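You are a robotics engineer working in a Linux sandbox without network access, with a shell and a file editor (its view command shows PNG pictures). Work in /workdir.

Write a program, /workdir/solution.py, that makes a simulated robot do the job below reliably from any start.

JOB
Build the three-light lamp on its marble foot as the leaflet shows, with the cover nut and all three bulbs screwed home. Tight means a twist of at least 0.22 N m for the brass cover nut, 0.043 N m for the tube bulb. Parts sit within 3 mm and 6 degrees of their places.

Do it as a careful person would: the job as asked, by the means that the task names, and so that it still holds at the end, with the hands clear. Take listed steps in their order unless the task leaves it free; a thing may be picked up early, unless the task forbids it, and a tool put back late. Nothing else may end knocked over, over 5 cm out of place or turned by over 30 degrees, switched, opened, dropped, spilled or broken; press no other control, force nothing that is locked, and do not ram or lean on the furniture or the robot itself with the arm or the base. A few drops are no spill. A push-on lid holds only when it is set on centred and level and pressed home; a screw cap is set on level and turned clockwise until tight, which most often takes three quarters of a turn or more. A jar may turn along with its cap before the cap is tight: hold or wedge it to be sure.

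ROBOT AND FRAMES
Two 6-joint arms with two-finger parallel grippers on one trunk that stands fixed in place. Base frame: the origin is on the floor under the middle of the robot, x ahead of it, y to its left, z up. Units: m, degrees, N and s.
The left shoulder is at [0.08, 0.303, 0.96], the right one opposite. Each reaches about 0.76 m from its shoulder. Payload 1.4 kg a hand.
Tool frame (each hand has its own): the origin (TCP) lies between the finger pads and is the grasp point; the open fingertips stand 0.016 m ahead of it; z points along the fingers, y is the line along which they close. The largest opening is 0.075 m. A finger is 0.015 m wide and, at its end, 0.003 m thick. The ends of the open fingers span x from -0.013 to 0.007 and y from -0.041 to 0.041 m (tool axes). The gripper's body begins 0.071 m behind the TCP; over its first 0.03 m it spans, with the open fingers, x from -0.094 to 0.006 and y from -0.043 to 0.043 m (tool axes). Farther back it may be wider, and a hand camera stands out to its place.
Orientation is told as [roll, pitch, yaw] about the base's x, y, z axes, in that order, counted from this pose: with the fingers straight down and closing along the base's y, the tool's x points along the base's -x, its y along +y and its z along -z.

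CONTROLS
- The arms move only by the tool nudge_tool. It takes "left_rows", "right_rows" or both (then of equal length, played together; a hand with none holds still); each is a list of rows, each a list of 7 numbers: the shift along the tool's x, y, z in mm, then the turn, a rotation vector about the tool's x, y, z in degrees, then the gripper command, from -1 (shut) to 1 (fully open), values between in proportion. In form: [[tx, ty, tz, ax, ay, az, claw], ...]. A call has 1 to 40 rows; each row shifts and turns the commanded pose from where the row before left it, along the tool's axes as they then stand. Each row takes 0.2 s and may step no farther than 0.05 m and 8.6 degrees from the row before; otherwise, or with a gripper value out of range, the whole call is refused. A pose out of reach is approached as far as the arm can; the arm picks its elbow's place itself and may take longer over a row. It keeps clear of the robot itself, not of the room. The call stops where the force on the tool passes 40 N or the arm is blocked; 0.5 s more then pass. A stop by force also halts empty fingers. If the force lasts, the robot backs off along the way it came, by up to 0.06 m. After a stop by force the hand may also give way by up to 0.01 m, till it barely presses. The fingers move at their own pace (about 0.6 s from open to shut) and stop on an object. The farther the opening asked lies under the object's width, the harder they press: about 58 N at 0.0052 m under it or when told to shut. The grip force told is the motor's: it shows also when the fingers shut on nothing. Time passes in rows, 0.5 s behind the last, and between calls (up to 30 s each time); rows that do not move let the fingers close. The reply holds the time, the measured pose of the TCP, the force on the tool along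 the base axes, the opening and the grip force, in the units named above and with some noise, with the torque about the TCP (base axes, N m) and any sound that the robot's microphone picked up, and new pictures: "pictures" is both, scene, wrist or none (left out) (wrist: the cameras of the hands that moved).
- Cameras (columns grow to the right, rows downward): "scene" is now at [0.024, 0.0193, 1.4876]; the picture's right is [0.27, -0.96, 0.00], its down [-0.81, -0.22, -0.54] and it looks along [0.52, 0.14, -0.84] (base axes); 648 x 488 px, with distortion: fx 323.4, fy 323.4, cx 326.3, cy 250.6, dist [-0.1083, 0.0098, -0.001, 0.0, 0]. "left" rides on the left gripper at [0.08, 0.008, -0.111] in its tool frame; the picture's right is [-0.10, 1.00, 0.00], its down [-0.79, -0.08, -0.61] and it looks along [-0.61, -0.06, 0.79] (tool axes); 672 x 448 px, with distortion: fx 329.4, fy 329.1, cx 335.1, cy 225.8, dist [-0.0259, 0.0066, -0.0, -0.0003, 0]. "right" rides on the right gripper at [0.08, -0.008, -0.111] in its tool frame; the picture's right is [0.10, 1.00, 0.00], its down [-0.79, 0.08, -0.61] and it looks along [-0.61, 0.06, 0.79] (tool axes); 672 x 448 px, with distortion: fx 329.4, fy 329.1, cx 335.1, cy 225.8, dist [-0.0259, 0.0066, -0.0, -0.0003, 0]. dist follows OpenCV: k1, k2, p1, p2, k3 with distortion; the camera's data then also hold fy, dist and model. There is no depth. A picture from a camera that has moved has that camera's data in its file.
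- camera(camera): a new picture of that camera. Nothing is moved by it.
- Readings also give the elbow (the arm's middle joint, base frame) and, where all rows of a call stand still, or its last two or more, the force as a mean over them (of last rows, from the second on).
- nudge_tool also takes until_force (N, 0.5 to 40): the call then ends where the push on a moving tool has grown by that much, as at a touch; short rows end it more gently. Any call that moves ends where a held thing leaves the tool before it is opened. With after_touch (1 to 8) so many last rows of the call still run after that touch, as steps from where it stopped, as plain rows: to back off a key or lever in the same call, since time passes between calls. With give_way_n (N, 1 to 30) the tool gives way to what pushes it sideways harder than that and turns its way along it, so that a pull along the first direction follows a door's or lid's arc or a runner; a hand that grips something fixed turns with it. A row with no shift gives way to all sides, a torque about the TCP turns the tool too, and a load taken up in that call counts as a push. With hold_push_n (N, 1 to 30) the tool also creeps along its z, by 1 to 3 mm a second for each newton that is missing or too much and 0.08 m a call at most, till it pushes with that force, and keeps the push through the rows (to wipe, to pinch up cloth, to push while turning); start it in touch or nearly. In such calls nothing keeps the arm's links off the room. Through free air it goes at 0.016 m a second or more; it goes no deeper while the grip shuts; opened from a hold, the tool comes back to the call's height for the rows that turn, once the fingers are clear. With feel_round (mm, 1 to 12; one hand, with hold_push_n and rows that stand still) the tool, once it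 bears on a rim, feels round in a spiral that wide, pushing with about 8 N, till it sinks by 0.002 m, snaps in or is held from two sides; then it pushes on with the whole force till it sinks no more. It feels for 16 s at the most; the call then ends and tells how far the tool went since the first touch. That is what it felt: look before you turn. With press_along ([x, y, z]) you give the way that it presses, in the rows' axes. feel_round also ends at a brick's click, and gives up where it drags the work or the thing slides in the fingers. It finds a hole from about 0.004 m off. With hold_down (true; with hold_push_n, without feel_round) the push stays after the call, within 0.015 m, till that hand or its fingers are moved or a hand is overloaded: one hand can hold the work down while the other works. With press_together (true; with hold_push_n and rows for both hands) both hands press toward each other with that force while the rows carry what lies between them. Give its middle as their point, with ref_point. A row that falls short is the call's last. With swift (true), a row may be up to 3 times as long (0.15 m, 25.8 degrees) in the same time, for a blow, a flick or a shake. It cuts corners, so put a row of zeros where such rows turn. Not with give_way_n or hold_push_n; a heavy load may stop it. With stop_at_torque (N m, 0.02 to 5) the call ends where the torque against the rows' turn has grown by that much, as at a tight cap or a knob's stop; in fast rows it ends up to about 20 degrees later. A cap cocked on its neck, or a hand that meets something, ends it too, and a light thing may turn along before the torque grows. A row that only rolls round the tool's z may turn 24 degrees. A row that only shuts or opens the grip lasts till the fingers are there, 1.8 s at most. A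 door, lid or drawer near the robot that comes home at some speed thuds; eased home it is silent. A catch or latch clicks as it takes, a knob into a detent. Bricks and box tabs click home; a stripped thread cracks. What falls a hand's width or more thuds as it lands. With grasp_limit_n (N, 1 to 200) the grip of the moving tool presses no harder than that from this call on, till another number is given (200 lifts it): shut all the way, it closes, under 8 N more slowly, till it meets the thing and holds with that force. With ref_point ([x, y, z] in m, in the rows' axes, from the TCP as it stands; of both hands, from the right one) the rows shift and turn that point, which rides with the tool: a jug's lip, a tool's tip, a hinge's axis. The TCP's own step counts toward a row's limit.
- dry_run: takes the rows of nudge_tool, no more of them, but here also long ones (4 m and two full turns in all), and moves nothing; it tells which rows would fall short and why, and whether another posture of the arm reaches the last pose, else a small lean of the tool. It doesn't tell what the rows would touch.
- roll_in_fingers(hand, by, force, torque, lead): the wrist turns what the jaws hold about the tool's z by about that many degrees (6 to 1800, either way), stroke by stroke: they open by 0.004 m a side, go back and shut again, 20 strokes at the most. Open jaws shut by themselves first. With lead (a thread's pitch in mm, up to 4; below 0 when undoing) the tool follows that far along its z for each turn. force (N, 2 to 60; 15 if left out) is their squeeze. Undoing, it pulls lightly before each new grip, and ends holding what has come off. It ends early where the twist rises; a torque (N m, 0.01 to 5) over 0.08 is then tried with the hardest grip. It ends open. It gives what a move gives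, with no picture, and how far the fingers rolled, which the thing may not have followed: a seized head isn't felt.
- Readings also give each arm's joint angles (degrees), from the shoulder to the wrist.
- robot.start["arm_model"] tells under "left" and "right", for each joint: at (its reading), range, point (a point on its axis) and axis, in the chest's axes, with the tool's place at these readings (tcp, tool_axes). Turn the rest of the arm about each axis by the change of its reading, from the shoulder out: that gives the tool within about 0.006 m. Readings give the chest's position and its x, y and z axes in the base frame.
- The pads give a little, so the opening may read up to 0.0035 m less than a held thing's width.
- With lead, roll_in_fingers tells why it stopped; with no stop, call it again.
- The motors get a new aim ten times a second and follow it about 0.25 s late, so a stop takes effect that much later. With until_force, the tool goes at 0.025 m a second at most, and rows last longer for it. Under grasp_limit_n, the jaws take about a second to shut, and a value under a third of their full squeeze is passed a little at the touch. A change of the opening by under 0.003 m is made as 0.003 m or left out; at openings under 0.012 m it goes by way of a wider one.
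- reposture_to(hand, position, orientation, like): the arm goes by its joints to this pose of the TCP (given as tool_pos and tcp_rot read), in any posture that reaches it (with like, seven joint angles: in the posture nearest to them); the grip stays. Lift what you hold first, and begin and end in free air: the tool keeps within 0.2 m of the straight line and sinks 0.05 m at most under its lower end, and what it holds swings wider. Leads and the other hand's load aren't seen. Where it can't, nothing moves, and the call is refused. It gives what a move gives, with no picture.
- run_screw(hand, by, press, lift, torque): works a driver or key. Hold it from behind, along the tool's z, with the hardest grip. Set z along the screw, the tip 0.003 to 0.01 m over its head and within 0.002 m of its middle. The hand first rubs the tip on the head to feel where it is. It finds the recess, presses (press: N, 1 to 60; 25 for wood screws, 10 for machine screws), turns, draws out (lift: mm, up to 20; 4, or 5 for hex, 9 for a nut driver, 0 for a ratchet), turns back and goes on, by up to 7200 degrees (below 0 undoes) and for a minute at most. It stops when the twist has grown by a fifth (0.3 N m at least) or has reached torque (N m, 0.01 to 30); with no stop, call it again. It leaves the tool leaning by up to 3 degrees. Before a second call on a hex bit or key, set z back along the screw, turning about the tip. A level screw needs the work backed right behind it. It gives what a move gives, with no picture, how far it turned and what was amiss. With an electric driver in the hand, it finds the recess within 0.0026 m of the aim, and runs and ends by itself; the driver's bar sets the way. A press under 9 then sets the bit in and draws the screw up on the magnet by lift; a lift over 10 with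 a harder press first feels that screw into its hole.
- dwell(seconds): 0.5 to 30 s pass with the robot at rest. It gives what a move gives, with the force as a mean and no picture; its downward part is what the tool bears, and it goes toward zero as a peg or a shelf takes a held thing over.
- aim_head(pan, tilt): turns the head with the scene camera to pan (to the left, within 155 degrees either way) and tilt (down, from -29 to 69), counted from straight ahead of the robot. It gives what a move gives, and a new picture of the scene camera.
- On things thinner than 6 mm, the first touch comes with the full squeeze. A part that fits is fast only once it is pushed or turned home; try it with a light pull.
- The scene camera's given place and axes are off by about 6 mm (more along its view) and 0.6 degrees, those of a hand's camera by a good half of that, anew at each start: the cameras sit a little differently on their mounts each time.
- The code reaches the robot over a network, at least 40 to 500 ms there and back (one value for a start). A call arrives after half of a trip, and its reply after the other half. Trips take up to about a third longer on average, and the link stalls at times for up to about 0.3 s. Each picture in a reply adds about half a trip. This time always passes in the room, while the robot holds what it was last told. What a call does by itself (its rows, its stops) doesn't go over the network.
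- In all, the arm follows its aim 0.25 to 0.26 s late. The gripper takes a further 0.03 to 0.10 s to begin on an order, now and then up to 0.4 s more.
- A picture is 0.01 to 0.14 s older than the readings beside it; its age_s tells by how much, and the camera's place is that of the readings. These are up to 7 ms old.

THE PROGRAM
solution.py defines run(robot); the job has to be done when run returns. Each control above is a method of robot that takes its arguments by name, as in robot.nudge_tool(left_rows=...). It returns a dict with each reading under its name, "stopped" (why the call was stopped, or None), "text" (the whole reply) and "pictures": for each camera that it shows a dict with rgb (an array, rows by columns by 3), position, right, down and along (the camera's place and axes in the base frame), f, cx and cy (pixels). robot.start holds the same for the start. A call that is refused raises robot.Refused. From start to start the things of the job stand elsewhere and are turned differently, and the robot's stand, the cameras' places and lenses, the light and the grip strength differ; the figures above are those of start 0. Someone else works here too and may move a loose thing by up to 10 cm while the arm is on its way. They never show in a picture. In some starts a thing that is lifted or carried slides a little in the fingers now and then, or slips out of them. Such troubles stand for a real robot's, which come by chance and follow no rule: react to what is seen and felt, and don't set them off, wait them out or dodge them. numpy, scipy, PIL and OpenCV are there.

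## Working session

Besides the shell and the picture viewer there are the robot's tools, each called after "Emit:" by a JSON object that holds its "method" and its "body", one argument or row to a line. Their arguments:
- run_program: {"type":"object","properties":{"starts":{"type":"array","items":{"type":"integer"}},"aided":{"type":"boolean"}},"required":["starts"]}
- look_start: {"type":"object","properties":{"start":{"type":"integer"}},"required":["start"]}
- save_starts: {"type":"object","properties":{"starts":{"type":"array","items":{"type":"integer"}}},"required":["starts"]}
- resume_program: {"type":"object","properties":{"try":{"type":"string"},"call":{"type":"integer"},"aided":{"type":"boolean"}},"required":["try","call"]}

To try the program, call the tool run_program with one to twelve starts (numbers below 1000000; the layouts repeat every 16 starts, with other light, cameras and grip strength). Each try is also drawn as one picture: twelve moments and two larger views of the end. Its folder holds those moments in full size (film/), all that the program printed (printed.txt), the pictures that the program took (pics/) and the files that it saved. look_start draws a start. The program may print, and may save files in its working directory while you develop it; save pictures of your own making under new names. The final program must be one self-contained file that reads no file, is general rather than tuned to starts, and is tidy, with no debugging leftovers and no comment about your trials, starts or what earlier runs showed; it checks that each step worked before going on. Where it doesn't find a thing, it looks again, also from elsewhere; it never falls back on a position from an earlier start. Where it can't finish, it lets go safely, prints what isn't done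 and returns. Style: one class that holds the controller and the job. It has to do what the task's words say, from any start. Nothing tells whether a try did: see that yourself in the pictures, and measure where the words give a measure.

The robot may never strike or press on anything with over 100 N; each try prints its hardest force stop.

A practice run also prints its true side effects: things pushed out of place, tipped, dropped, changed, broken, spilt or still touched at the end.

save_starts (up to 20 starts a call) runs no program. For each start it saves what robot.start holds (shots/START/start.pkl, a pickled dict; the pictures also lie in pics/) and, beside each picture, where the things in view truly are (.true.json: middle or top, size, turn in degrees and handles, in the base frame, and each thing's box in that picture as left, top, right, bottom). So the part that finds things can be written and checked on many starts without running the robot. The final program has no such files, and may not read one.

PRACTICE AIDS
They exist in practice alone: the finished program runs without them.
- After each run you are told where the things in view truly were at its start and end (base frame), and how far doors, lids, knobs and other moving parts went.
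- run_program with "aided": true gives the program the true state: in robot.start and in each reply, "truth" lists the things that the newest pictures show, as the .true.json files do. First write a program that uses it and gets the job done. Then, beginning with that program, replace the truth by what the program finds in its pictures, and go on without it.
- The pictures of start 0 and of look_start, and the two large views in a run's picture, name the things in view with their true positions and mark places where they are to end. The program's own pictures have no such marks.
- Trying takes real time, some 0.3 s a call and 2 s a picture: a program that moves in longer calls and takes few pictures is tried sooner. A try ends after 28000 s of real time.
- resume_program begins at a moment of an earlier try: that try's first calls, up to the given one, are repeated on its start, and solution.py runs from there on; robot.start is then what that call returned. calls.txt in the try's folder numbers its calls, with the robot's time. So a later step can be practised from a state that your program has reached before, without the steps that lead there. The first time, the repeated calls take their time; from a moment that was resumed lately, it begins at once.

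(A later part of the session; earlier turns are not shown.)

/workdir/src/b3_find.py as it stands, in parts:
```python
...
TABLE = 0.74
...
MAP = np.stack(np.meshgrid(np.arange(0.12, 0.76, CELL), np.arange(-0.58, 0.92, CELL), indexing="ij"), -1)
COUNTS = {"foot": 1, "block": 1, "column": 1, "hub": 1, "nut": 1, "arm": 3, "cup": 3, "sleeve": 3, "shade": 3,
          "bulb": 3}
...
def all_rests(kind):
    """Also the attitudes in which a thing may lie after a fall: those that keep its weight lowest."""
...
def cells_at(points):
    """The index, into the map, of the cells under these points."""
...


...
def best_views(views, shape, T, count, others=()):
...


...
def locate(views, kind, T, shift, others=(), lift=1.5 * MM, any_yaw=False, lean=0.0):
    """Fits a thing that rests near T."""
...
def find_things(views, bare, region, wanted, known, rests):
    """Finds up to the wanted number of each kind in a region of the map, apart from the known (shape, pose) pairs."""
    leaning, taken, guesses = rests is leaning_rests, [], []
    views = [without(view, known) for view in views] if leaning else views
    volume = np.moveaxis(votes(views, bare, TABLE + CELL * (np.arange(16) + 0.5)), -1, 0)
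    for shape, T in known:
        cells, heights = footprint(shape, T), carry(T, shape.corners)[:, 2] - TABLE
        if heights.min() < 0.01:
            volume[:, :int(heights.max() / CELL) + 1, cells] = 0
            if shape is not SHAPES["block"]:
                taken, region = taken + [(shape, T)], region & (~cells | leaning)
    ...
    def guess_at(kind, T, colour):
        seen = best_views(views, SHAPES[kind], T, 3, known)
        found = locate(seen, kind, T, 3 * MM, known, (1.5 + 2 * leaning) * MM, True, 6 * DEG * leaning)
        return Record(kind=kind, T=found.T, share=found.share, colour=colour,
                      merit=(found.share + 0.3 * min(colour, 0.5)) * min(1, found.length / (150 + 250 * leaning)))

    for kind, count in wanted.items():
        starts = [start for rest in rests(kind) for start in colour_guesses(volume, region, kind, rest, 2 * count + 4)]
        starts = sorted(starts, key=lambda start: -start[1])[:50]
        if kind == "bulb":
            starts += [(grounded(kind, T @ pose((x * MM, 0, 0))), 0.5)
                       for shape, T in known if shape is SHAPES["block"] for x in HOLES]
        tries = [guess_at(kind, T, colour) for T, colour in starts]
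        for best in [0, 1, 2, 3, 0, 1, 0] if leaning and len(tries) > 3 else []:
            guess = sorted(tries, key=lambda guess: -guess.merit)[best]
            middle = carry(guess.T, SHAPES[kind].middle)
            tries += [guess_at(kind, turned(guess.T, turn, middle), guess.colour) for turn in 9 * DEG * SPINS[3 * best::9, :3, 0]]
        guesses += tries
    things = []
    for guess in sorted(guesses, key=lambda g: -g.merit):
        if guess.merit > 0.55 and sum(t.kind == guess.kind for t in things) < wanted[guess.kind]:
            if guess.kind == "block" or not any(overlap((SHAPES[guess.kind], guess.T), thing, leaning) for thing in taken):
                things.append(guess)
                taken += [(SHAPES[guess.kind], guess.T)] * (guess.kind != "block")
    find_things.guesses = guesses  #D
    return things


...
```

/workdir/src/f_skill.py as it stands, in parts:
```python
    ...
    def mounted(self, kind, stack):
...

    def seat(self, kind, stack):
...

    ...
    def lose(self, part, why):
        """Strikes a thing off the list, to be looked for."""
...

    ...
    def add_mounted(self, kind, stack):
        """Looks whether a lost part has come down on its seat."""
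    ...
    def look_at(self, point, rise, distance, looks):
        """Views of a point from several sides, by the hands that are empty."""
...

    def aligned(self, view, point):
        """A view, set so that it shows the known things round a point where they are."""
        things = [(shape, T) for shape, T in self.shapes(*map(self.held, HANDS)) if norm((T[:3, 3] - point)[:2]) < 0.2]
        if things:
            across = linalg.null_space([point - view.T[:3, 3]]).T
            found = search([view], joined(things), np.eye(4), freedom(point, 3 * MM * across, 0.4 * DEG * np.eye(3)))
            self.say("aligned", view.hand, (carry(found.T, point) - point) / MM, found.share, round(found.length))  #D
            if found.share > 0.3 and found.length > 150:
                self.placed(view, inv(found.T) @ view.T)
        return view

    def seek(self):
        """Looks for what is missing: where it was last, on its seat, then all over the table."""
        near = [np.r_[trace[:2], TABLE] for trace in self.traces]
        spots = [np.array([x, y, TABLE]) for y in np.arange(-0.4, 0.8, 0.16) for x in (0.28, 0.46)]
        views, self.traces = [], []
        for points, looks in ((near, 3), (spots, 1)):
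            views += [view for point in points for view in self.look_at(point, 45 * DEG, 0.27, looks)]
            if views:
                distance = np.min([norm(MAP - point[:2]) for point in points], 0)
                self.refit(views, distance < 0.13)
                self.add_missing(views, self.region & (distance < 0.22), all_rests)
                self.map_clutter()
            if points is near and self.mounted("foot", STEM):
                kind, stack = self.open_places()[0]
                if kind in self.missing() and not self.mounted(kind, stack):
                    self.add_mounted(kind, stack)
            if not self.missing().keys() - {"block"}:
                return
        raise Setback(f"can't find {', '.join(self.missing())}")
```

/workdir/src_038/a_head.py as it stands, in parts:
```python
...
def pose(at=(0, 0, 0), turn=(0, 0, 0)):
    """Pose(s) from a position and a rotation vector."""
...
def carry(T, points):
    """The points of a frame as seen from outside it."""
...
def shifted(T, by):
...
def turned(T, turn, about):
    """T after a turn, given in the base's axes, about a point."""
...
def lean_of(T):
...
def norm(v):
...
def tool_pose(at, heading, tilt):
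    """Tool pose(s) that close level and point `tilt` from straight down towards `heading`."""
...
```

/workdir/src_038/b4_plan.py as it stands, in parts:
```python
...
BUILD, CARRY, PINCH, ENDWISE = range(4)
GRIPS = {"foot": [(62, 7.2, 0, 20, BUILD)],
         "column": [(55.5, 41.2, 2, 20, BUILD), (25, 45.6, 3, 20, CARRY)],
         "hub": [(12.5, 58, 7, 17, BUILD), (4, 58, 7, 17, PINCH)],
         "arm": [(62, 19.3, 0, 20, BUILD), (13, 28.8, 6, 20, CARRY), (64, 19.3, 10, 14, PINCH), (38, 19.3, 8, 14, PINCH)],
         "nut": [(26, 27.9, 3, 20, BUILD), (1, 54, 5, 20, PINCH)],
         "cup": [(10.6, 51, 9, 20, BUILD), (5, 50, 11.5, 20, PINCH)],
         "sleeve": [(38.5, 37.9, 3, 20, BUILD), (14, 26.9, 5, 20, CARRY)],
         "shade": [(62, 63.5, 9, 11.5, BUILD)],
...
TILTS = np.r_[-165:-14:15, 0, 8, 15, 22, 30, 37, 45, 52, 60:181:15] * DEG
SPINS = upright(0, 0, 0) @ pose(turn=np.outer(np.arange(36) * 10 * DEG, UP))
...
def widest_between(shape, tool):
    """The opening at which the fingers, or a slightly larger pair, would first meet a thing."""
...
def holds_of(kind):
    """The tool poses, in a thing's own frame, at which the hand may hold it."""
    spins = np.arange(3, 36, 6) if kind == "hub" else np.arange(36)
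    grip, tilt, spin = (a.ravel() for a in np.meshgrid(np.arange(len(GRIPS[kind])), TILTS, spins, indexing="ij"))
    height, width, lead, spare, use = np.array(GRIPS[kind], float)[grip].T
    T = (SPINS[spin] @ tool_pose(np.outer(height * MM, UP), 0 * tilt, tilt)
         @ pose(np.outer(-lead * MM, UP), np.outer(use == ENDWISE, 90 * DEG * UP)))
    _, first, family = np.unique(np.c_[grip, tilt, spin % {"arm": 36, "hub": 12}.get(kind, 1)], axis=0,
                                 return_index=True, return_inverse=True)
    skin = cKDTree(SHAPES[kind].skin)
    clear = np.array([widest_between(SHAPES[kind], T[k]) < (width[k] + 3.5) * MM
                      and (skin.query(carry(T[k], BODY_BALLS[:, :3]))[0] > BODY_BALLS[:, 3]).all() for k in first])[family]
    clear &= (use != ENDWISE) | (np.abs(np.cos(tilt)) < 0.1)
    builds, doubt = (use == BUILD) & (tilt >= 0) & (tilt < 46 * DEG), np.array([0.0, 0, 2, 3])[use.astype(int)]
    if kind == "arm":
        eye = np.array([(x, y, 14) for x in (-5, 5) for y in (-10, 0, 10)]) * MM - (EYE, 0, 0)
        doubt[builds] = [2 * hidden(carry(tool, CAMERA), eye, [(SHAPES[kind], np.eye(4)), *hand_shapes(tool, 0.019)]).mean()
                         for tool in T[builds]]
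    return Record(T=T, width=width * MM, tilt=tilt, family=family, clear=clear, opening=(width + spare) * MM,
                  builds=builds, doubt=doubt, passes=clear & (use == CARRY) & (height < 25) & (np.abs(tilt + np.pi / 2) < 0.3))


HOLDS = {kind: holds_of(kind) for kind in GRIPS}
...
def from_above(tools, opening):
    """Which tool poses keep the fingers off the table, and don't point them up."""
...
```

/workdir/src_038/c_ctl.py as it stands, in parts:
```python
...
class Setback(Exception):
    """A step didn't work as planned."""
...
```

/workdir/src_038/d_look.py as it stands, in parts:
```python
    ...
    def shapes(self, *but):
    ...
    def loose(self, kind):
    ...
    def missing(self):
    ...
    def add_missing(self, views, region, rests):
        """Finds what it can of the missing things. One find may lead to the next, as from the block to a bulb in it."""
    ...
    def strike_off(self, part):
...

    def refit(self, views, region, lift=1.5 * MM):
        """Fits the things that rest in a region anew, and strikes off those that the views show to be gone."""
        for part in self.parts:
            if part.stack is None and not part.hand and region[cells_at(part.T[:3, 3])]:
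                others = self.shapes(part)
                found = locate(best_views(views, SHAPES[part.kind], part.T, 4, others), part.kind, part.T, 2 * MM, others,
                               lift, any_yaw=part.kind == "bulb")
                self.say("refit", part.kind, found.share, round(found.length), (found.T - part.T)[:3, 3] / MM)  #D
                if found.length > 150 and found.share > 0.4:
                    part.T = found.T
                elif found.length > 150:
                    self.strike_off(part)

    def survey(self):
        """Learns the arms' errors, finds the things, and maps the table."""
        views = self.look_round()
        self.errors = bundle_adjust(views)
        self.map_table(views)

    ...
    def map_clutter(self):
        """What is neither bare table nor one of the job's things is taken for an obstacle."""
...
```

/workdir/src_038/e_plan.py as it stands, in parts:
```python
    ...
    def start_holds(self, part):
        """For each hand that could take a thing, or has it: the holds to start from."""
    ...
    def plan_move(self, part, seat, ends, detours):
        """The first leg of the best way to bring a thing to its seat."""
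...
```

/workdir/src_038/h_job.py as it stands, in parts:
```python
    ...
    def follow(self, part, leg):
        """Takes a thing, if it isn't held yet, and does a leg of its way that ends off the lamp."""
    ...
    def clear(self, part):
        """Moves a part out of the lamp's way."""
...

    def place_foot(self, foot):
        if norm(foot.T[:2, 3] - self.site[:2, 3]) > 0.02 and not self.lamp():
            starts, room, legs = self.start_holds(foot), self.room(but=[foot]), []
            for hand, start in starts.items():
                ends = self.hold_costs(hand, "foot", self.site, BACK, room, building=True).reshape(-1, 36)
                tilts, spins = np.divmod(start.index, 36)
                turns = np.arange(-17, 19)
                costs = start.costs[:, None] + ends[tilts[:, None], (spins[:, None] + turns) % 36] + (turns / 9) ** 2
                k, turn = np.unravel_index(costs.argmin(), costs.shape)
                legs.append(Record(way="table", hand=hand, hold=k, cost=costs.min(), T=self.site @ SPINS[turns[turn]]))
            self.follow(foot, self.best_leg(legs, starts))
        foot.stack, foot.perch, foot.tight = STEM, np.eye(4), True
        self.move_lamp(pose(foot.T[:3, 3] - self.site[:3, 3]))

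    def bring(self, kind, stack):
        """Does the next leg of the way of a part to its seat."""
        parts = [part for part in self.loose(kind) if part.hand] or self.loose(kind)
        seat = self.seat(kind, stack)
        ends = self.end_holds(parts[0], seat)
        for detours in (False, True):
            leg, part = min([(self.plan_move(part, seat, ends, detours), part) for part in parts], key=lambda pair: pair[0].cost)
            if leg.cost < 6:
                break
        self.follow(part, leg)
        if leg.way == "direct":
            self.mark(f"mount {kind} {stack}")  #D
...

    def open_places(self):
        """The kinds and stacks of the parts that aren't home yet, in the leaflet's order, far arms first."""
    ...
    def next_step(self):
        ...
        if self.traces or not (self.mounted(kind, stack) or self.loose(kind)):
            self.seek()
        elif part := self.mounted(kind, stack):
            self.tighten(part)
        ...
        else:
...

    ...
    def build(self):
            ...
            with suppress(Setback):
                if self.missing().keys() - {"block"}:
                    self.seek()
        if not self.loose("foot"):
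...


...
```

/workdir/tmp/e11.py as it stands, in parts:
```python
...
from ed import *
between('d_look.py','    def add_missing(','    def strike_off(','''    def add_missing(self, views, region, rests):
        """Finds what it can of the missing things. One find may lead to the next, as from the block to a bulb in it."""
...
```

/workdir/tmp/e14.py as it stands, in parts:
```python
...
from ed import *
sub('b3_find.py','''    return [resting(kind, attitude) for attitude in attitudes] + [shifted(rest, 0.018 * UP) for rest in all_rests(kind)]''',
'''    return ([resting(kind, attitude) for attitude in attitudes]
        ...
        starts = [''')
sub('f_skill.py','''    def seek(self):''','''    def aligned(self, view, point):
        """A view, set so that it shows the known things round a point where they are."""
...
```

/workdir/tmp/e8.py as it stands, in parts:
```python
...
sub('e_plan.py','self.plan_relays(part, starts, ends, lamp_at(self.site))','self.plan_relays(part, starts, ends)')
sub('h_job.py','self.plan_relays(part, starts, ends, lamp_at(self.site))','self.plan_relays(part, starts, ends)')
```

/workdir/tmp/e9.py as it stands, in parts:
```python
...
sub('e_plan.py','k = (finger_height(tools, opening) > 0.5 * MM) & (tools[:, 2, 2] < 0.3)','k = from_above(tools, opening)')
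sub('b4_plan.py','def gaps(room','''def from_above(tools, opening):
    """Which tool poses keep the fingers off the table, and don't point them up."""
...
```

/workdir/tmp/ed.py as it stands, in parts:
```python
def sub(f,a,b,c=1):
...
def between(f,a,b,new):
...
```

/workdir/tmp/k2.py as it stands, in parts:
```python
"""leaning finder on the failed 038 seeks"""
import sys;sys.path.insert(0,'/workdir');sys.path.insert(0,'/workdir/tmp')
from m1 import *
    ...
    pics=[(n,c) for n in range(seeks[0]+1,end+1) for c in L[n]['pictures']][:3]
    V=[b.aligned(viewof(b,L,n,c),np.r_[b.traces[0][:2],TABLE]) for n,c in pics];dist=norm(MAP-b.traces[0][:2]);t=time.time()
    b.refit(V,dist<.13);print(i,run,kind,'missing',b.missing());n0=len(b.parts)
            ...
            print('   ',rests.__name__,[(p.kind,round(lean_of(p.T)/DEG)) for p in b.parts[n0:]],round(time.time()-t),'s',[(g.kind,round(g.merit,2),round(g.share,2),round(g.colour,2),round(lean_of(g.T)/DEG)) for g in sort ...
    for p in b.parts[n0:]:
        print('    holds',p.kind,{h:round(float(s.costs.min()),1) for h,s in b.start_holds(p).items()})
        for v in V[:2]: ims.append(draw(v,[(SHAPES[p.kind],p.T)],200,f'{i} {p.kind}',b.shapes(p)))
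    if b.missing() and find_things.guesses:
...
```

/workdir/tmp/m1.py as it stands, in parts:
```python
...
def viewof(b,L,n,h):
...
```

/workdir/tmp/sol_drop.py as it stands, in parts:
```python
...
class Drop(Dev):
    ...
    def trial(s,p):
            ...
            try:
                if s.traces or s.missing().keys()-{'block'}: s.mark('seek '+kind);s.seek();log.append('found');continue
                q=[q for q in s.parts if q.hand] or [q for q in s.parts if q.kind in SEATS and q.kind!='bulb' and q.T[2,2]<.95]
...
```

```bash
cd /workdir && cat > tmp/e15.py <<'E'
import sys;sys.path.insert(0,'/workdir/tmp')
from ed import *
between('f_skill.py','    def aligned(','    def seek(','')
between('b3_find.py','''        for best in [0, 1''','''        guesses += tries''','''        for step in range(80 * (leaning and len(tries) > 0)):       # anew from near the best so far, or from them upside down
            best = sorted(tries[:len(tries) if step > 50 else len(starts)], key=lambda guess: -guess.merit)[:8]
            guess = best[dice.integers(len(best))]
            T = turned(guess.T, np.pi * (step % 4 == 0) * guess.T[:3, 0], middle := carry(guess.T, SHAPES[kind].middle))
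            tries.append(guess_at(kind, shifted(turned(T, dice.normal(0, 9 * DEG, 3), middle), dice.normal(0, 3 * MM, 3)), guess.colour))
''')
sub('b3_find.py','leaning, taken, guesses = rests is leaning_rests, [], []','leaning, taken, guesses, dice = rests is leaning_rests, [], [], np.random.default_rng(len(views))')
between('d_look.py','    def refit(','    def survey(','''    def refit(self, views, region, lift=1.5 * MM, lean=0.0):
        """Fits the things that rest in a region anew, and strikes off those that the views show to be gone."""
        for part in self.parts:
            if part.stack is None and not part.hand and region[cells_at(part.T[:3, 3])]:
                others = self.shapes(part)
                seen = best_views(views, SHAPES[part.kind], part.T, 4, others)
                found = locate(seen, part.kind, part.T, 2 * MM, others, lift, any_yaw=part.kind == "bulb")
                if lean and found.share < 0.6:
                    leaning = locate(seen, part.kind, found.T, 2 * MM, others, 3 * MM, lean=lean)
                    found = leaning if leaning.share > max(found.share + 0.08, 0.5) else found
                self.say("refit", part.kind, found.share, round(found.length), (found.T - part.T)[:3, 3] / MM)  #D
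                if found.length > 150 and found.share > 0.4:
                    part.T = found.T
                elif found.length > 150:
                    self.strike_off(part)

''')
between('f_skill.py','    def seek(self):',None,'''    def seek(self, kinds):
        """Looks for what is missing, till those kinds are found: where it was last, on its seat, then all over the table."""
        near = [np.r_[trace[:2], TABLE] for trace in self.traces]
        spots = [np.array([x, y, TABLE]) for y in np.arange(-0.4, 0.8, 0.16) for x in (0.28, 0.46)]
        views, self.traces = [], []
        for points, looks in ((near, 3), (spots, 1)):
            views += [view for point in points for view in self.look_at(point, 45 * DEG, 0.27, looks)]
            if not views:
                continue
            distance = np.min([norm(MAP - point[:2]) for point in points], 0)
            self.refit(views, distance < 0.13)
            self.add_missing(views, self.region & (distance < 0.22), all_rests)
            if points is near and self.mounted("foot", STEM):
                kind, stack = self.open_places()[0]
                if kind in self.missing() and not self.mounted(kind, stack):
                    self.add_mounted(kind, stack)
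            self.add_missing(views, self.region & (distance < 0.22), leaning_rests)
            self.refit(views, distance < 0.13, lean=6 * DEG)
            self.map_clutter()
            if not self.missing().keys() & kinds:
                return
        raise Setback(f"can't find {', '.join(self.missing())}")
''')
sub('h_job.py','''            self.seek()
        elif''','''            self.seek({kind})
        elif''')
sub('h_job.py','''                if self.missing().keys() - {"block"}:
                    self.seek()''','''                if kinds := self.missing().keys() - {"block"}:
                    self.seek(kinds)''')
sub('b4_plan.py','(25, 45.6, 3, 20, CARRY)],','(25, 45.6, 3, 20, CARRY), (25, 45.6, 11, 10, PINCH), (29, 58, 9, 12, ENDWISE)],')
sub('b4_plan.py','(14, 26.9, 5, 20, CARRY)],','(14, 26.9, 5, 20, CARRY), (14, 26.9, 11, 10, PINCH), (25, 50, 9, 12, ENDWISE)],')
E
python tmp/e15.py && python - <<'E'
s=open('/workdir/tmp/k2.py').read()
s=s.replace("b.aligned(viewof(b,L,n,c),np.r_[b.traces[0][:2],TABLE])","viewof(b,L,n,c)").replace("    for p in b.parts[n0:]:\n","    new=b.parts[n0:];b.refit(V,dist<.13,lean=6*DEG);b.map_clutter()\n    for p in new:\n").replace("print('    holds',p.kind,","print('    holds',p.kind,round(lean_of(p.T)/DEG),any(p is q for q in b.parts),").replace("[:4]]","[:2]]")
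open('/workdir/tmp/k2.py','w').write(s)
E
(OMP_NUM_THREADS=1 timeout 570 python tmp/k2.py k2a 6,12,0,1,15,20 > tmp/k2a.txt 2>&1 &  OMP_NUM_THREADS=1 timeout 570 python tmp/k2.py k2b 14,8,17,19,21,22,3,11 > tmp/k2b.txt 2>&1; wait); cat tmp/k2a.txt tmp/k2b.txt | sed 's/np.float[0-9]*//g;s/[()]//g;s/\(0\.[0-9][0-9]\)[0-9]*/\1/g' | cut -c1-150 | grep -v "all_rests \[\]";python -c "
import cv2,numpy as np
a,b=cv2.imread('tmp/k2a.png'),cv2.imread('tmp/k2b.png');cv2.imwrite('tmp/a.png',np.vstack([a,b[:600]]))"
```

```text
6 038_start15 shade missing {'cup': 1, 'shade': 1}
    leaning_rests ['shade', 47, 'cup', 123] 33 s ['shade', 0.84, 0.7, 0.45, 47, 'shade', 0.82, 0.68, 0.45, 50]
    holds shade 47 True {'left': 1.2, 'right': 3.5}
    holds cup 123 True {}
12 038_start5 hub missing {'column': 1, 'hub': 1}
    all_rests ['column', 0] 8 s ['hub', 0.47, 0.36, 0.37, 180, 'hub', 0.29, 0.22, 0.25, 180]
    leaning_rests ['column', 0, 'hub', 17] 47 s ['hub', 0.71, 0.61, 0.34, 17, 'hub', 0.71, 0.61, 0.34, 18]
    holds column 0 True {'left': 0.5, 'right': 0.0}
    holds hub 17 True {'right': 0.1}
0 038_start0 cup missing {'cup': 1}
    leaning_rests ['cup', 32] 15 s ['cup', 0.8, 0.67, 0.44, 32, 'cup', 0.8, 0.67, 0.44, 32]
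    holds cup 32 True {'left': 1.9}
1 038_start12 shade missing {'shade': 1}
    leaning_rests ['shade', 7] 18 s ['shade', 0.72, 0.57, 0.52, 7, 'shade', 0.71, 0.56, 0.5, 7]
    holds shade 7 True {'left': 0.0, 'right': 2.5}
15 038_start6 shade missing {'cup': 1, 'shade': 1}
    leaning_rests ['cup', 90, 'shade', 10] 26 s ['cup', 0.89, 0.77, 0.42, 90, 'cup', 0.89, 0.77, 0.42, 90]
    holds cup 90 True {}
    holds shade 10 True {'left': 0.0}
20 038_start9 arm missing {'arm': 1, 'cup': 1, 'bulb': 1}
    all_rests ['bulb', 90] 6 s ['arm', 0.51, 0.38, 0.42, 96, 'arm', 0.32, 0.25, 0.22, 96]
    leaning_rests ['bulb', 90, 'arm', 86] 49 s ['cup', 0.55, 0.5, 0.15, 2, 'cup', 0.55, 0.5, 0.15, 1]
    holds bulb 90 True {'left': 0.5, 'right': 2.2}
    holds arm 86 True {'left': 0.2, 'right': 0.2}
14 038_start5 arm missing {'arm': 1}
    leaning_rests ['arm', 4] 26 s ['arm', 0.67, 0.52, 0.52, 4, 'arm', 0.66, 0.51, 0.52, 4]
    holds arm 4 True {'left': 0.0, 'right': 0.0}
8 038_start2 arm missing {'arm': 1, 'bulb': 1}
    all_rests ['bulb', 90, 'arm', 96] 3 s ['bulb', 0.96, 0.81, 0.81, 90, 'arm', 0.62, 0.5, 0.4, 96]
    holds bulb 90 True {'left': 2.0, 'right': 0.0}
    holds arm 96 True {}
17 038_start6 arm missing {'arm': 1, 'sleeve': 1}
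    all_rests ['sleeve', 0, 'arm', 96] 4 s ['sleeve', 0.86, 0.73, 0.42, 0, 'arm', 0.64, 0.49, 0.54, 96]
    holds sleeve 0 True {'left': 1.2, 'right': 0.0}
    holds arm 96 True {'right': 2.1}
19 038_start9 column missing {'column': 1, 'sleeve': 1}
    all_rests ['column', 94] 4 s ['sleeve', 0.41, 0.36, 0.19, 0, 'sleeve', 0.24, 0.18, 0.21, 0]
    leaning_rests ['column', 94, 'sleeve', 2] 15 s ['sleeve', 0.55, 0.45, 0.33, 2, 'sleeve', 0.55, 0.45, 0.33, 2]
    holds column 94 True {'left': 3.4, 'right': 8.7}
    holds sleeve 2 True {'left': 0.8, 'right': 2.2}
21 038_start9 arm missing {'arm': 1}
    all_rests ['arm', 96] 3 s ['arm', 0.64, 0.5, 0.47, 96, 'arm', 0.52, 0.38, 0.46, 96]
    holds arm 96 True {}
22 038_start9 shade missing {'shade': 1}
    leaning_rests ['shade', 7] 18 s ['shade', 0.76, 0.65, 0.36, 7, 'shade', 0.73, 0.65, 0.29, 7]
    holds shade 7 True {'left': 0.0, 'right': 1.5}
3 038_start12 bulb missing {'bulb': 1}
    leaning_rests [] 16 s ['bulb', 0.36, 0.26, 0.32, 60, 'bulb', 0.34, 0.25, 0.32, 58]
11 038_start3 arm missing {'arm': 1}
    leaning_rests [] 17 s ['arm', 0.44, 0.46, 0.27, 145, 'arm', 0.44, 0.4, 0.27, 144]
```

```bash
cd /workdir && cat > tmp/e16.py <<'E'
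import sys;sys.path.insert(0,'/workdir/tmp')
from ed import *
sub('b3_find.py','''    find_things.guesses = guesses  #D
    return things
''','''    find_things.guesses = guesses  #D
    return sorted(things, key=lambda thing: -thing.share * thing.length)[:1] if leaning else things
''')
sub('b3_find.py','T=found.T, share=found.share, colour=colour,','T=found.T, share=found.share, length=found.length, colour=colour,')
sub('b4_plan.py','''(64, 19.3, 10, 14, PINCH), (38, 19.3, 8, 14, PINCH)],''','''(64, 19.3, 10, 14, PINCH), (38, 19.3, 8, 14, PINCH),
                 (18.5, 13, 10, 16, ENDWISE)],''')
sub('b4_plan.py','''    T = (SPINS[spin] @ tool_pose(np.outer(height * MM, UP), 0 * tilt, tilt)
''','''    bow = pose(np.outer((use == ENDWISE) * (kind == "arm"), (-EYE / 2, 0, 0)))
    T = (bow @ SPINS[spin] @ tool_pose(np.outer(height * MM, UP), 0 * tilt, tilt)
''')
sub('h_job.py','''        self.follow(part, leg)
        if leg.way == "direct":''','''        if not (np.isfinite(leg.cost) or part.hand):
            self.make_room(part)
        self.follow(part, leg)
        if leg.way == "direct":''')
sub('h_job.py','''    def place_foot(self, foot):''','''    def make_room(self, part):
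        """Moves the nearest loose part away from one that can't be taken or, failing that, has it looked at again."""
        skin = cKDTree(carry(part.T, SHAPES[part.kind].skin))
        near = [(skin.query(carry(other.T, SHAPES[other.kind].skin))[0].min(), other)
                for kind in SEATS for other in self.loose(kind) if other is not part]
        for gap, other in sorted(near, key=lambda pair: pair[0]):
            if gap < 0.04 and self.start_holds(other):
                self.clear(other)
                raise Setback(f"the {other.kind} stood too near the {part.kind}")
        self.lose(part, "can't be taken as it seems to lie")

    def place_foot(self, foot):''')
E
python tmp/e16.py && python - <<'E'
s=open('/workdir/tmp/k2.py').read()
s=s.replace("        for v in V[:2]: ims","        if p.T[2,2]<.9 and p.kind!='bulb':\n            l=b.plan_move(p,b.seat(p.kind,0 if COUNTS[p.kind]>1 else STEM),{h:np.where(HOLDS[p.kind].builds&HOLDS[p.kind].clear,0,np.inf) for h in HANDS},True);print('      plan',getattr(l,'way','-'),l.cost,getattr(l,'hold',0)//36//len(TILTS),round(lean_of(getattr(l,'T',np.eye(4)))/DEG))\n        for v in V[:2]: ims")
open('/workdir/tmp/k2.py','w').write(s)
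E
(OMP_NUM_THREADS=1 timeout 570 python tmp/k2.py k2a 6,15,20 > tmp/k2a.txt 2>&1 &  OMP_NUM_THREADS=1 timeout 570 python tmp/k2.py k2b 8,17,19,21 > tmp/k2b.txt 2>&1; wait); cat tmp/k2a.txt tmp/k2b.txt | sed 's/np.float[0-9]*//g;s/[()]//g;s/\(0\.[0-9][0-9]\)[0-9]*/\1/g' | cut -c1-150 | grep -v "all_rests \[\]";python -c "
import cv2,numpy as np
a,b=cv2.imread('tmp/k2a.png'),cv2.imread('tmp/k2b.png');cv2.imwrite('tmp/a.png',np.vstack([a,b[:600]]))"
```

```text
6 038_start15 shade missing {'cup': 1, 'shade': 1}
    leaning_rests ['shade', 47, 'cup', 10] 39 s ['cup', 0.63, 0.54, 0.28, 10, 'cup', 0.61, 0.53, 0.28, 9]
    holds shade 47 True {'left': 1.2, 'right': 3.5}
      plan direct 1.8842583720762374 0 0
    holds cup 10 True {'left': 4.1}
15 038_start6 shade missing {'cup': 1, 'shade': 1}
    leaning_rests ['shade', 10, 'cup', 1] 37 s ['cup', 0.72, 0.6, 0.41, 1, 'cup', 0.71, 0.58, 0.41, 2]
    holds shade 10 True {'left': 0.0}
    holds cup 1 True {'left': 0.6}
20 038_start9 arm missing {'arm': 1, 'cup': 1, 'bulb': 1}
    all_rests ['bulb', 90] 7 s ['arm', 0.51, 0.38, 0.42, 96, 'arm', 0.32, 0.25, 0.22, 96]
    leaning_rests ['bulb', 90, 'arm', 86] 52 s ['cup', 0.55, 0.5, 0.15, 2, 'cup', 0.55, 0.5, 0.15, 1]
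    holds bulb 90 True {'left': 0.5, 'right': 2.2}
    holds arm 86 True {'left': 0.2, 'right': 0.2}
      plan table 19.468183030069063 3 96
8 038_start2 arm missing {'arm': 1, 'bulb': 1}
    all_rests ['bulb', 90, 'arm', 96] 3 s ['bulb', 0.96, 0.81, 0.81, 90, 'arm', 0.62, 0.5, 0.4, 96]
    holds bulb 90 True {'left': 2.0, 'right': 0.0}
    holds arm 96 True {}
      plan - inf 0 0
17 038_start6 arm missing {'arm': 1, 'sleeve': 1}
    all_rests ['sleeve', 0, 'arm', 96] 3 s ['sleeve', 0.86, 0.73, 0.42, 0, 'arm', 0.64, 0.49, 0.54, 96]
    holds sleeve 0 True {'left': 1.2, 'right': 0.0}
    holds arm 96 True {'right': 2.1}
      plan table 15.956272543349566 2 0
19 038_start9 column missing {'column': 1, 'sleeve': 1}
    all_rests ['column', 94] 3 s ['sleeve', 0.41, 0.36, 0.19, 0, 'sleeve', 0.24, 0.18, 0.21, 0]
    leaning_rests ['column', 94, 'sleeve', 2] 14 s ['sleeve', 0.55, 0.45, 0.33, 2, 'sleeve', 0.55, 0.45, 0.33, 2]
    holds column 94 True {'left': 3.4, 'right': 8.7}
      plan air 11.440459396689288 3 15
    holds sleeve 2 True {'left': 0.8, 'right': 2.2}
21 038_start9 arm missing {'arm': 1}
    all_rests ['arm', 96] 3 s ['arm', 0.64, 0.5, 0.47, 96, 'arm', 0.52, 0.38, 0.46, 96]
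    holds arm 96 True {}
      plan - inf 0 0
```

View /workdir/tmp/a.png

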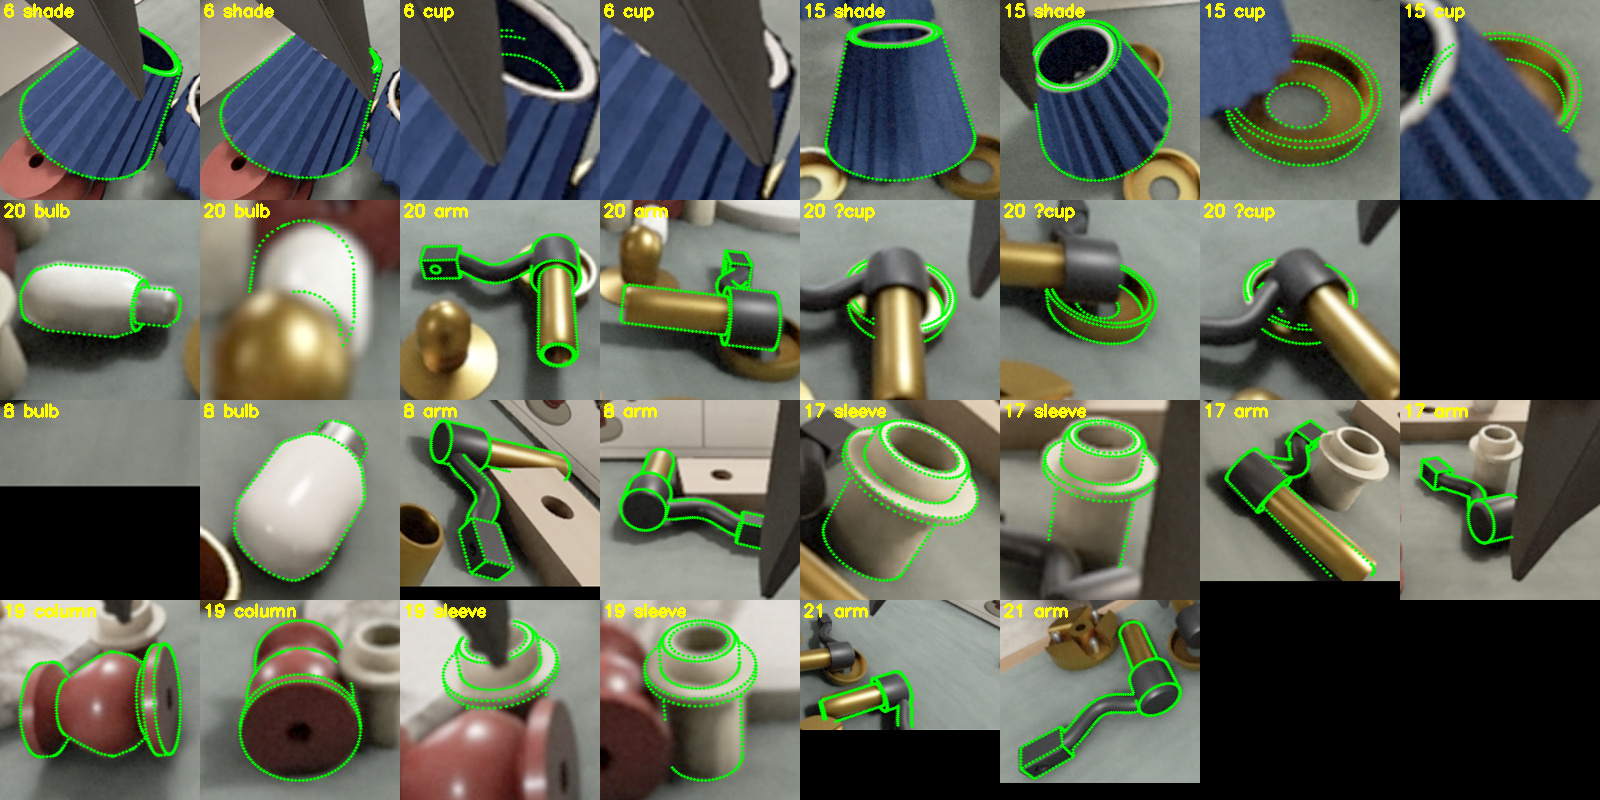

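```bash
cd /workdir && cat > tmp/k3.py <<'E'
import sys;sys.path.insert(0,'/workdir')
from dv import *
for g in [(18.5,13,10,16,ENDWISE),(17,16,10,14,ENDWISE),(17,16,11,14,ENDWISE)]:
    GRIPS['arm'][4]=g;H=holds_of('arm');k=np.arange(len(H.T))//36//len(TILTS)==4
    print(g,(H.clear&k).sum(),[ (H.clear&k&from_above(r@H.T,H.opening)).sum() for r in all_rests('arm')])
    kk=np.flatnonzero(k&(np.abs(np.cos(H.tilt))<.1));print(np.array([widest_between(SHAPES['arm'],H.T[i])/MM for i in kk[:18]]).round(0))
E
python tmp/k3.py
```

```text
(18.5, 13, 10, 16, 3) 0 [np.int64(0), np.int64(0), np.int64(0)]
[122. 122. 123. 123. 123. 123. 123.  37.  25.  21.  18.  18.  20.  23.  27.  37.  37.  37.]
(17, 16, 10, 14, 3) 16 [np.int64(0), np.int64(8), np.int64(8)]
[125. 125. 126. 126. 126. 126. 126.  34.  22.  18.  16.  16.  17.  20.  24.  34.  34.  34.]
(17, 16, 11, 14, 3) 18 [np.int64(0), np.int64(9), np.int64(9)]
[126. 126. 126. 126. 126. 126. 126.  34.  20.  16.  16.  16.  17.  20.  24.  34.  34.  34.]
```

```bash
cd /workdir && sed -i 's/(18.5, 13, 10, 16, ENDWISE)/(17, 16, 10.5, 14, ENDWISE)/' src/b4_plan.py && sed -i "s/s.seek();log/s.seek(s.missing().keys()-{'block'});log/" tmp/sol_drop.py && cat tmp/d4.py && (OMP_NUM_THREADS=1 python tmp/d4.py 0 > tmp/d4_0.txt 2>&1 & OMP_NUM_THREADS=1 python tmp/d4.py 1 > tmp/d4_1.txt 2>&1; wait); cat tmp/d4_0.txt tmp/d4_1.txt | cut -c1-160
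```

```text
"""block detection over all logged surveys"""
import sys;sys.path.insert(0,'/workdir')
from dv import *
import os
runs=[SURV[k] for k in range(16)]+[r[9:] for r in sorted(glob.glob('/workdir/runs/03[457]_*'))]
for run in (runs[int(sys.argv[1])::2] if sys.argv[1] in '01' else ['runs/'+a for a in sys.argv[1:]]):
    b,V,X=surveyed(0,run);t=time.time();sh=[];G=[]
    def say(*a):
        if a[0]=='refit': sh.append((round(a[2],2),a[1]))
        if a[0]=='found': G.append(([round(float(g.merit),2) for g in find_things.guesses if g.kind=='block'][:4],a[2]))
    b.say=say;b.map_table(V)
    print(run[5:],b.missing(),G,[s for s in sh if s[1]=='block'],min(sh[-20:]),flush=True)
009_start0 {} [([0.98, 0.14, 0.54, 0.24], {})] [(0.85, 'block'), (0.85, 'block')] (0.69, 'hub')
010_start2 {} [([0.94, 0.19, 0.18, 0.24], {})] [(0.85, 'block'), (0.86, 'block')] (0.68, 'arm')
012_start4 {} [([0.98, 0.68, 0.12, 0.66], {})] [(0.86, 'block'), (0.86, 'block')] (0.66, 'bulb')
010_start6 {} [([0.15, 0.75, 0.15, 0.28], {'bulb': 2}), ([], {'bulb': 1}), ([], {})] [(0.81, 'block'), (0.81, 'block')] (0.62, 'arm')
012_start8 {} [([0.89, 0.71, 0.15, 0.15], {}), ([], {})] [(0.82, 'block'), (0.83, 'block')] (0.4, 'bulb')
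012_start10 {} [([0.91, 0.13, 0.16, 0.25], {})] [(0.87, 'block'), (0.86, 'block')] (0.62, 'sleeve')
012_start12 {} [([0.95, 0.11, 0.12, 0.15], {})] [(0.87, 'block'), (0.87, 'block')] (0.66, 'bulb')
010_start14 {} [([1.04, 0.19, 0.71, 0.25], {})] [(0.88, 'block'), (0.88, 'block')] (0.69, 'hub')
034_start25 {} [([1.01, 0.21, 0.68, 0.71], {})] [(0.86, 'block'), (0.86, 'block')] (0.63, 'arm')
034_start28 {} [([0.96, 0.7, 0.14, 0.12], {})] [(0.87, 'block'), (0.87, 'block')] (0.66, 'bulb')
034_start30 {} [([0.99, 0.7, 0.14, 0.68], {})] [(0.84, 'block'), (0.85, 'block')] (0.68, 'hub')
034_start32 {} [([0.99, 0.14, 0.17, 0.51], {})] [(0.83, 'block'), (0.82, 'block')] (0.65, 'hub')
035_start33 {} [([0.92, 0.4, 0.16, 0.18], {})] [(0.81, 'block'), (0.8, 'block')] (0.66, 'hub')
035_start35 {} [([0.96, 0.6, 0.66, 0.11], {})] [(0.8, 'block'), (0.81, 'block')] (0.67, 'arm')
035_start37 {} [([0.99, 0.19, 0.17, 0.58], {'bulb': 1}), ([], {})] [(0.84, 'block'), (0.84, 'block')] (0.67, 'arm')
035_start40 {} [([0.85, 0.68, 0.12, 0.14], {})] [(0.81, 'block'), (0.8, 'block')] (0.63, 'sleeve')
035_start54 {} [([0.21, 0.17, 0.24, 0.22], {'block': 1, 'hub': 1, 'arm': 1, 'bulb': 2}), ([0.59, 0.21, 0.2, 0.15], {'hub': 1, 'arm': 1, 'bulb': 2}), ([], {})] [
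037_start69 {} [([1.03, 0.17, 0.18, 0.62], {})] [(0.87, 'block'), (0.87, 'block')] (0.72, 'arm')
037_start73 {} [([1.02, 0.7, 0.7, 0.17], {})] [(0.87, 'block'), (0.87, 'block')] (0.65, 'arm')
037_start86 {} [([0.17, 0.14, 0.25, 0.22], {'block': 1, 'hub': 1, 'arm': 1, 'bulb': 2}), ([0.92, 0.53, 0.55, 0.25], {'bulb': 1}), ([], {})] [] (0.4, 'bulb')
012_start1 {} [([0.99, 0.49, 0.17, 0.15], {})] [(0.85, 'block'), (0.86, 'block')] (0.65, 'shade')
012_start3 {} [([0.98, 0.68, 0.59, 0.1], {})] [(0.82, 'block'), (0.83, 'block')] (0.68, 'arm')
012_start5 {} [([0.96, 0.17, 0.17, 0.58], {})] [(0.81, 'block'), (0.81, 'block')] (0.7, 'hub')
010_start7 {} [([1.0, 0.11, 0.08, 0.13], {'bulb': 1}), ([], {})] [(0.85, 'block'), (0.85, 'block')] (0.61, 'sleeve')
012_start9 {} [([1.01, 0.2, 0.14, 0.66], {})] [(0.87, 'block'), (0.86, 'block')] (0.49, 'arm')
010_start11 {} [([0.83, 0.35, 0.15, 0.15], {'arm': 1}), ([], {})] [(0.78, 'block'), (0.78, 'block')] (0.57, 'arm')
012_start13 {} [([0.98, 0.07, 0.13, 0.24], {'bulb': 1}), ([], {})] [(0.87, 'block'), (0.88, 'block')] (0.63, 'bulb')
012_start15 {} [([0.91, 0.24, 0.68, 0.18], {})] [(0.82, 'block'), (0.82, 'block')] (0.67, 'bulb')
034_start26 {} [([0.91, 0.15, 0.19, 0.58], {})] [(0.87, 'block'), (0.87, 'block')] (0.62, 'sleeve')
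034_start29 {'hub': 1} [([0.96, 0.09, 0.13, 0.22], {'hub': 1})] [(0.85, 'block'), (0.85, 'block')] (0.62, 'bulb')
034_start31 {} [([0.92, 0.13, 0.18, 0.19], {})] [(0.82, 'block'), (0.82, 'block')] (0.58, 'sleeve')
034_start43 {} [([0.87, 0.16, 0.14, 0.2], {'arm': 1, 'bulb': 1}), ([], {})] [(0.81, 'block'), (0.81, 'block')] (0.52, 'bulb')
035_start34 {} [([0.91, 0.22, 0.16, 0.12], {})] [(0.81, 'block'), (0.82, 'block')] (0.64, 'arm')
035_start36 {} [([0.97, 0.71, 0.13, 0.65], {})] [(0.84, 'block'), (0.84, 'block')] (0.68, 'hub')
035_start39 {} [([0.96, 0.13, 0.12, 0.17], {})] [(0.81, 'block'), (0.81, 'block')] (0.67, 'arm')
035_start46 {} [([0.98, 0.19, 0.66, 0.7], {})] [(0.83, 'block'), (0.82, 'block')] (0.68, 'arm')
035_start59 {} [([0.91, 0.43, 0.17, 0.13], {'arm': 1, 'bulb': 1}), ([], {})] [(0.85, 'block'), (0.86, 'block')] (0.67, 'arm')
037_start70 {} [([0.15, 0.14, 0.22, 0.19], {'block': 1, 'hub': 1, 'arm': 1, 'bulb': 2}), ([0.94, 0.57, 0.21, 0.57], {'bulb': 1}), ([], {})] [] (0.41, 'bulb')
037_start78 {} [([1.03, 0.71, 0.19, 0.71], {})] [(0.87, 'block'), (0.87, 'block')] (0.68, 'hub')
037_start89 {} [([1.02, 0.2, 0.69, 0.71], {})] [(0.88, 'block'), (0.88, 'block')] (0.63, 'arm')
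```

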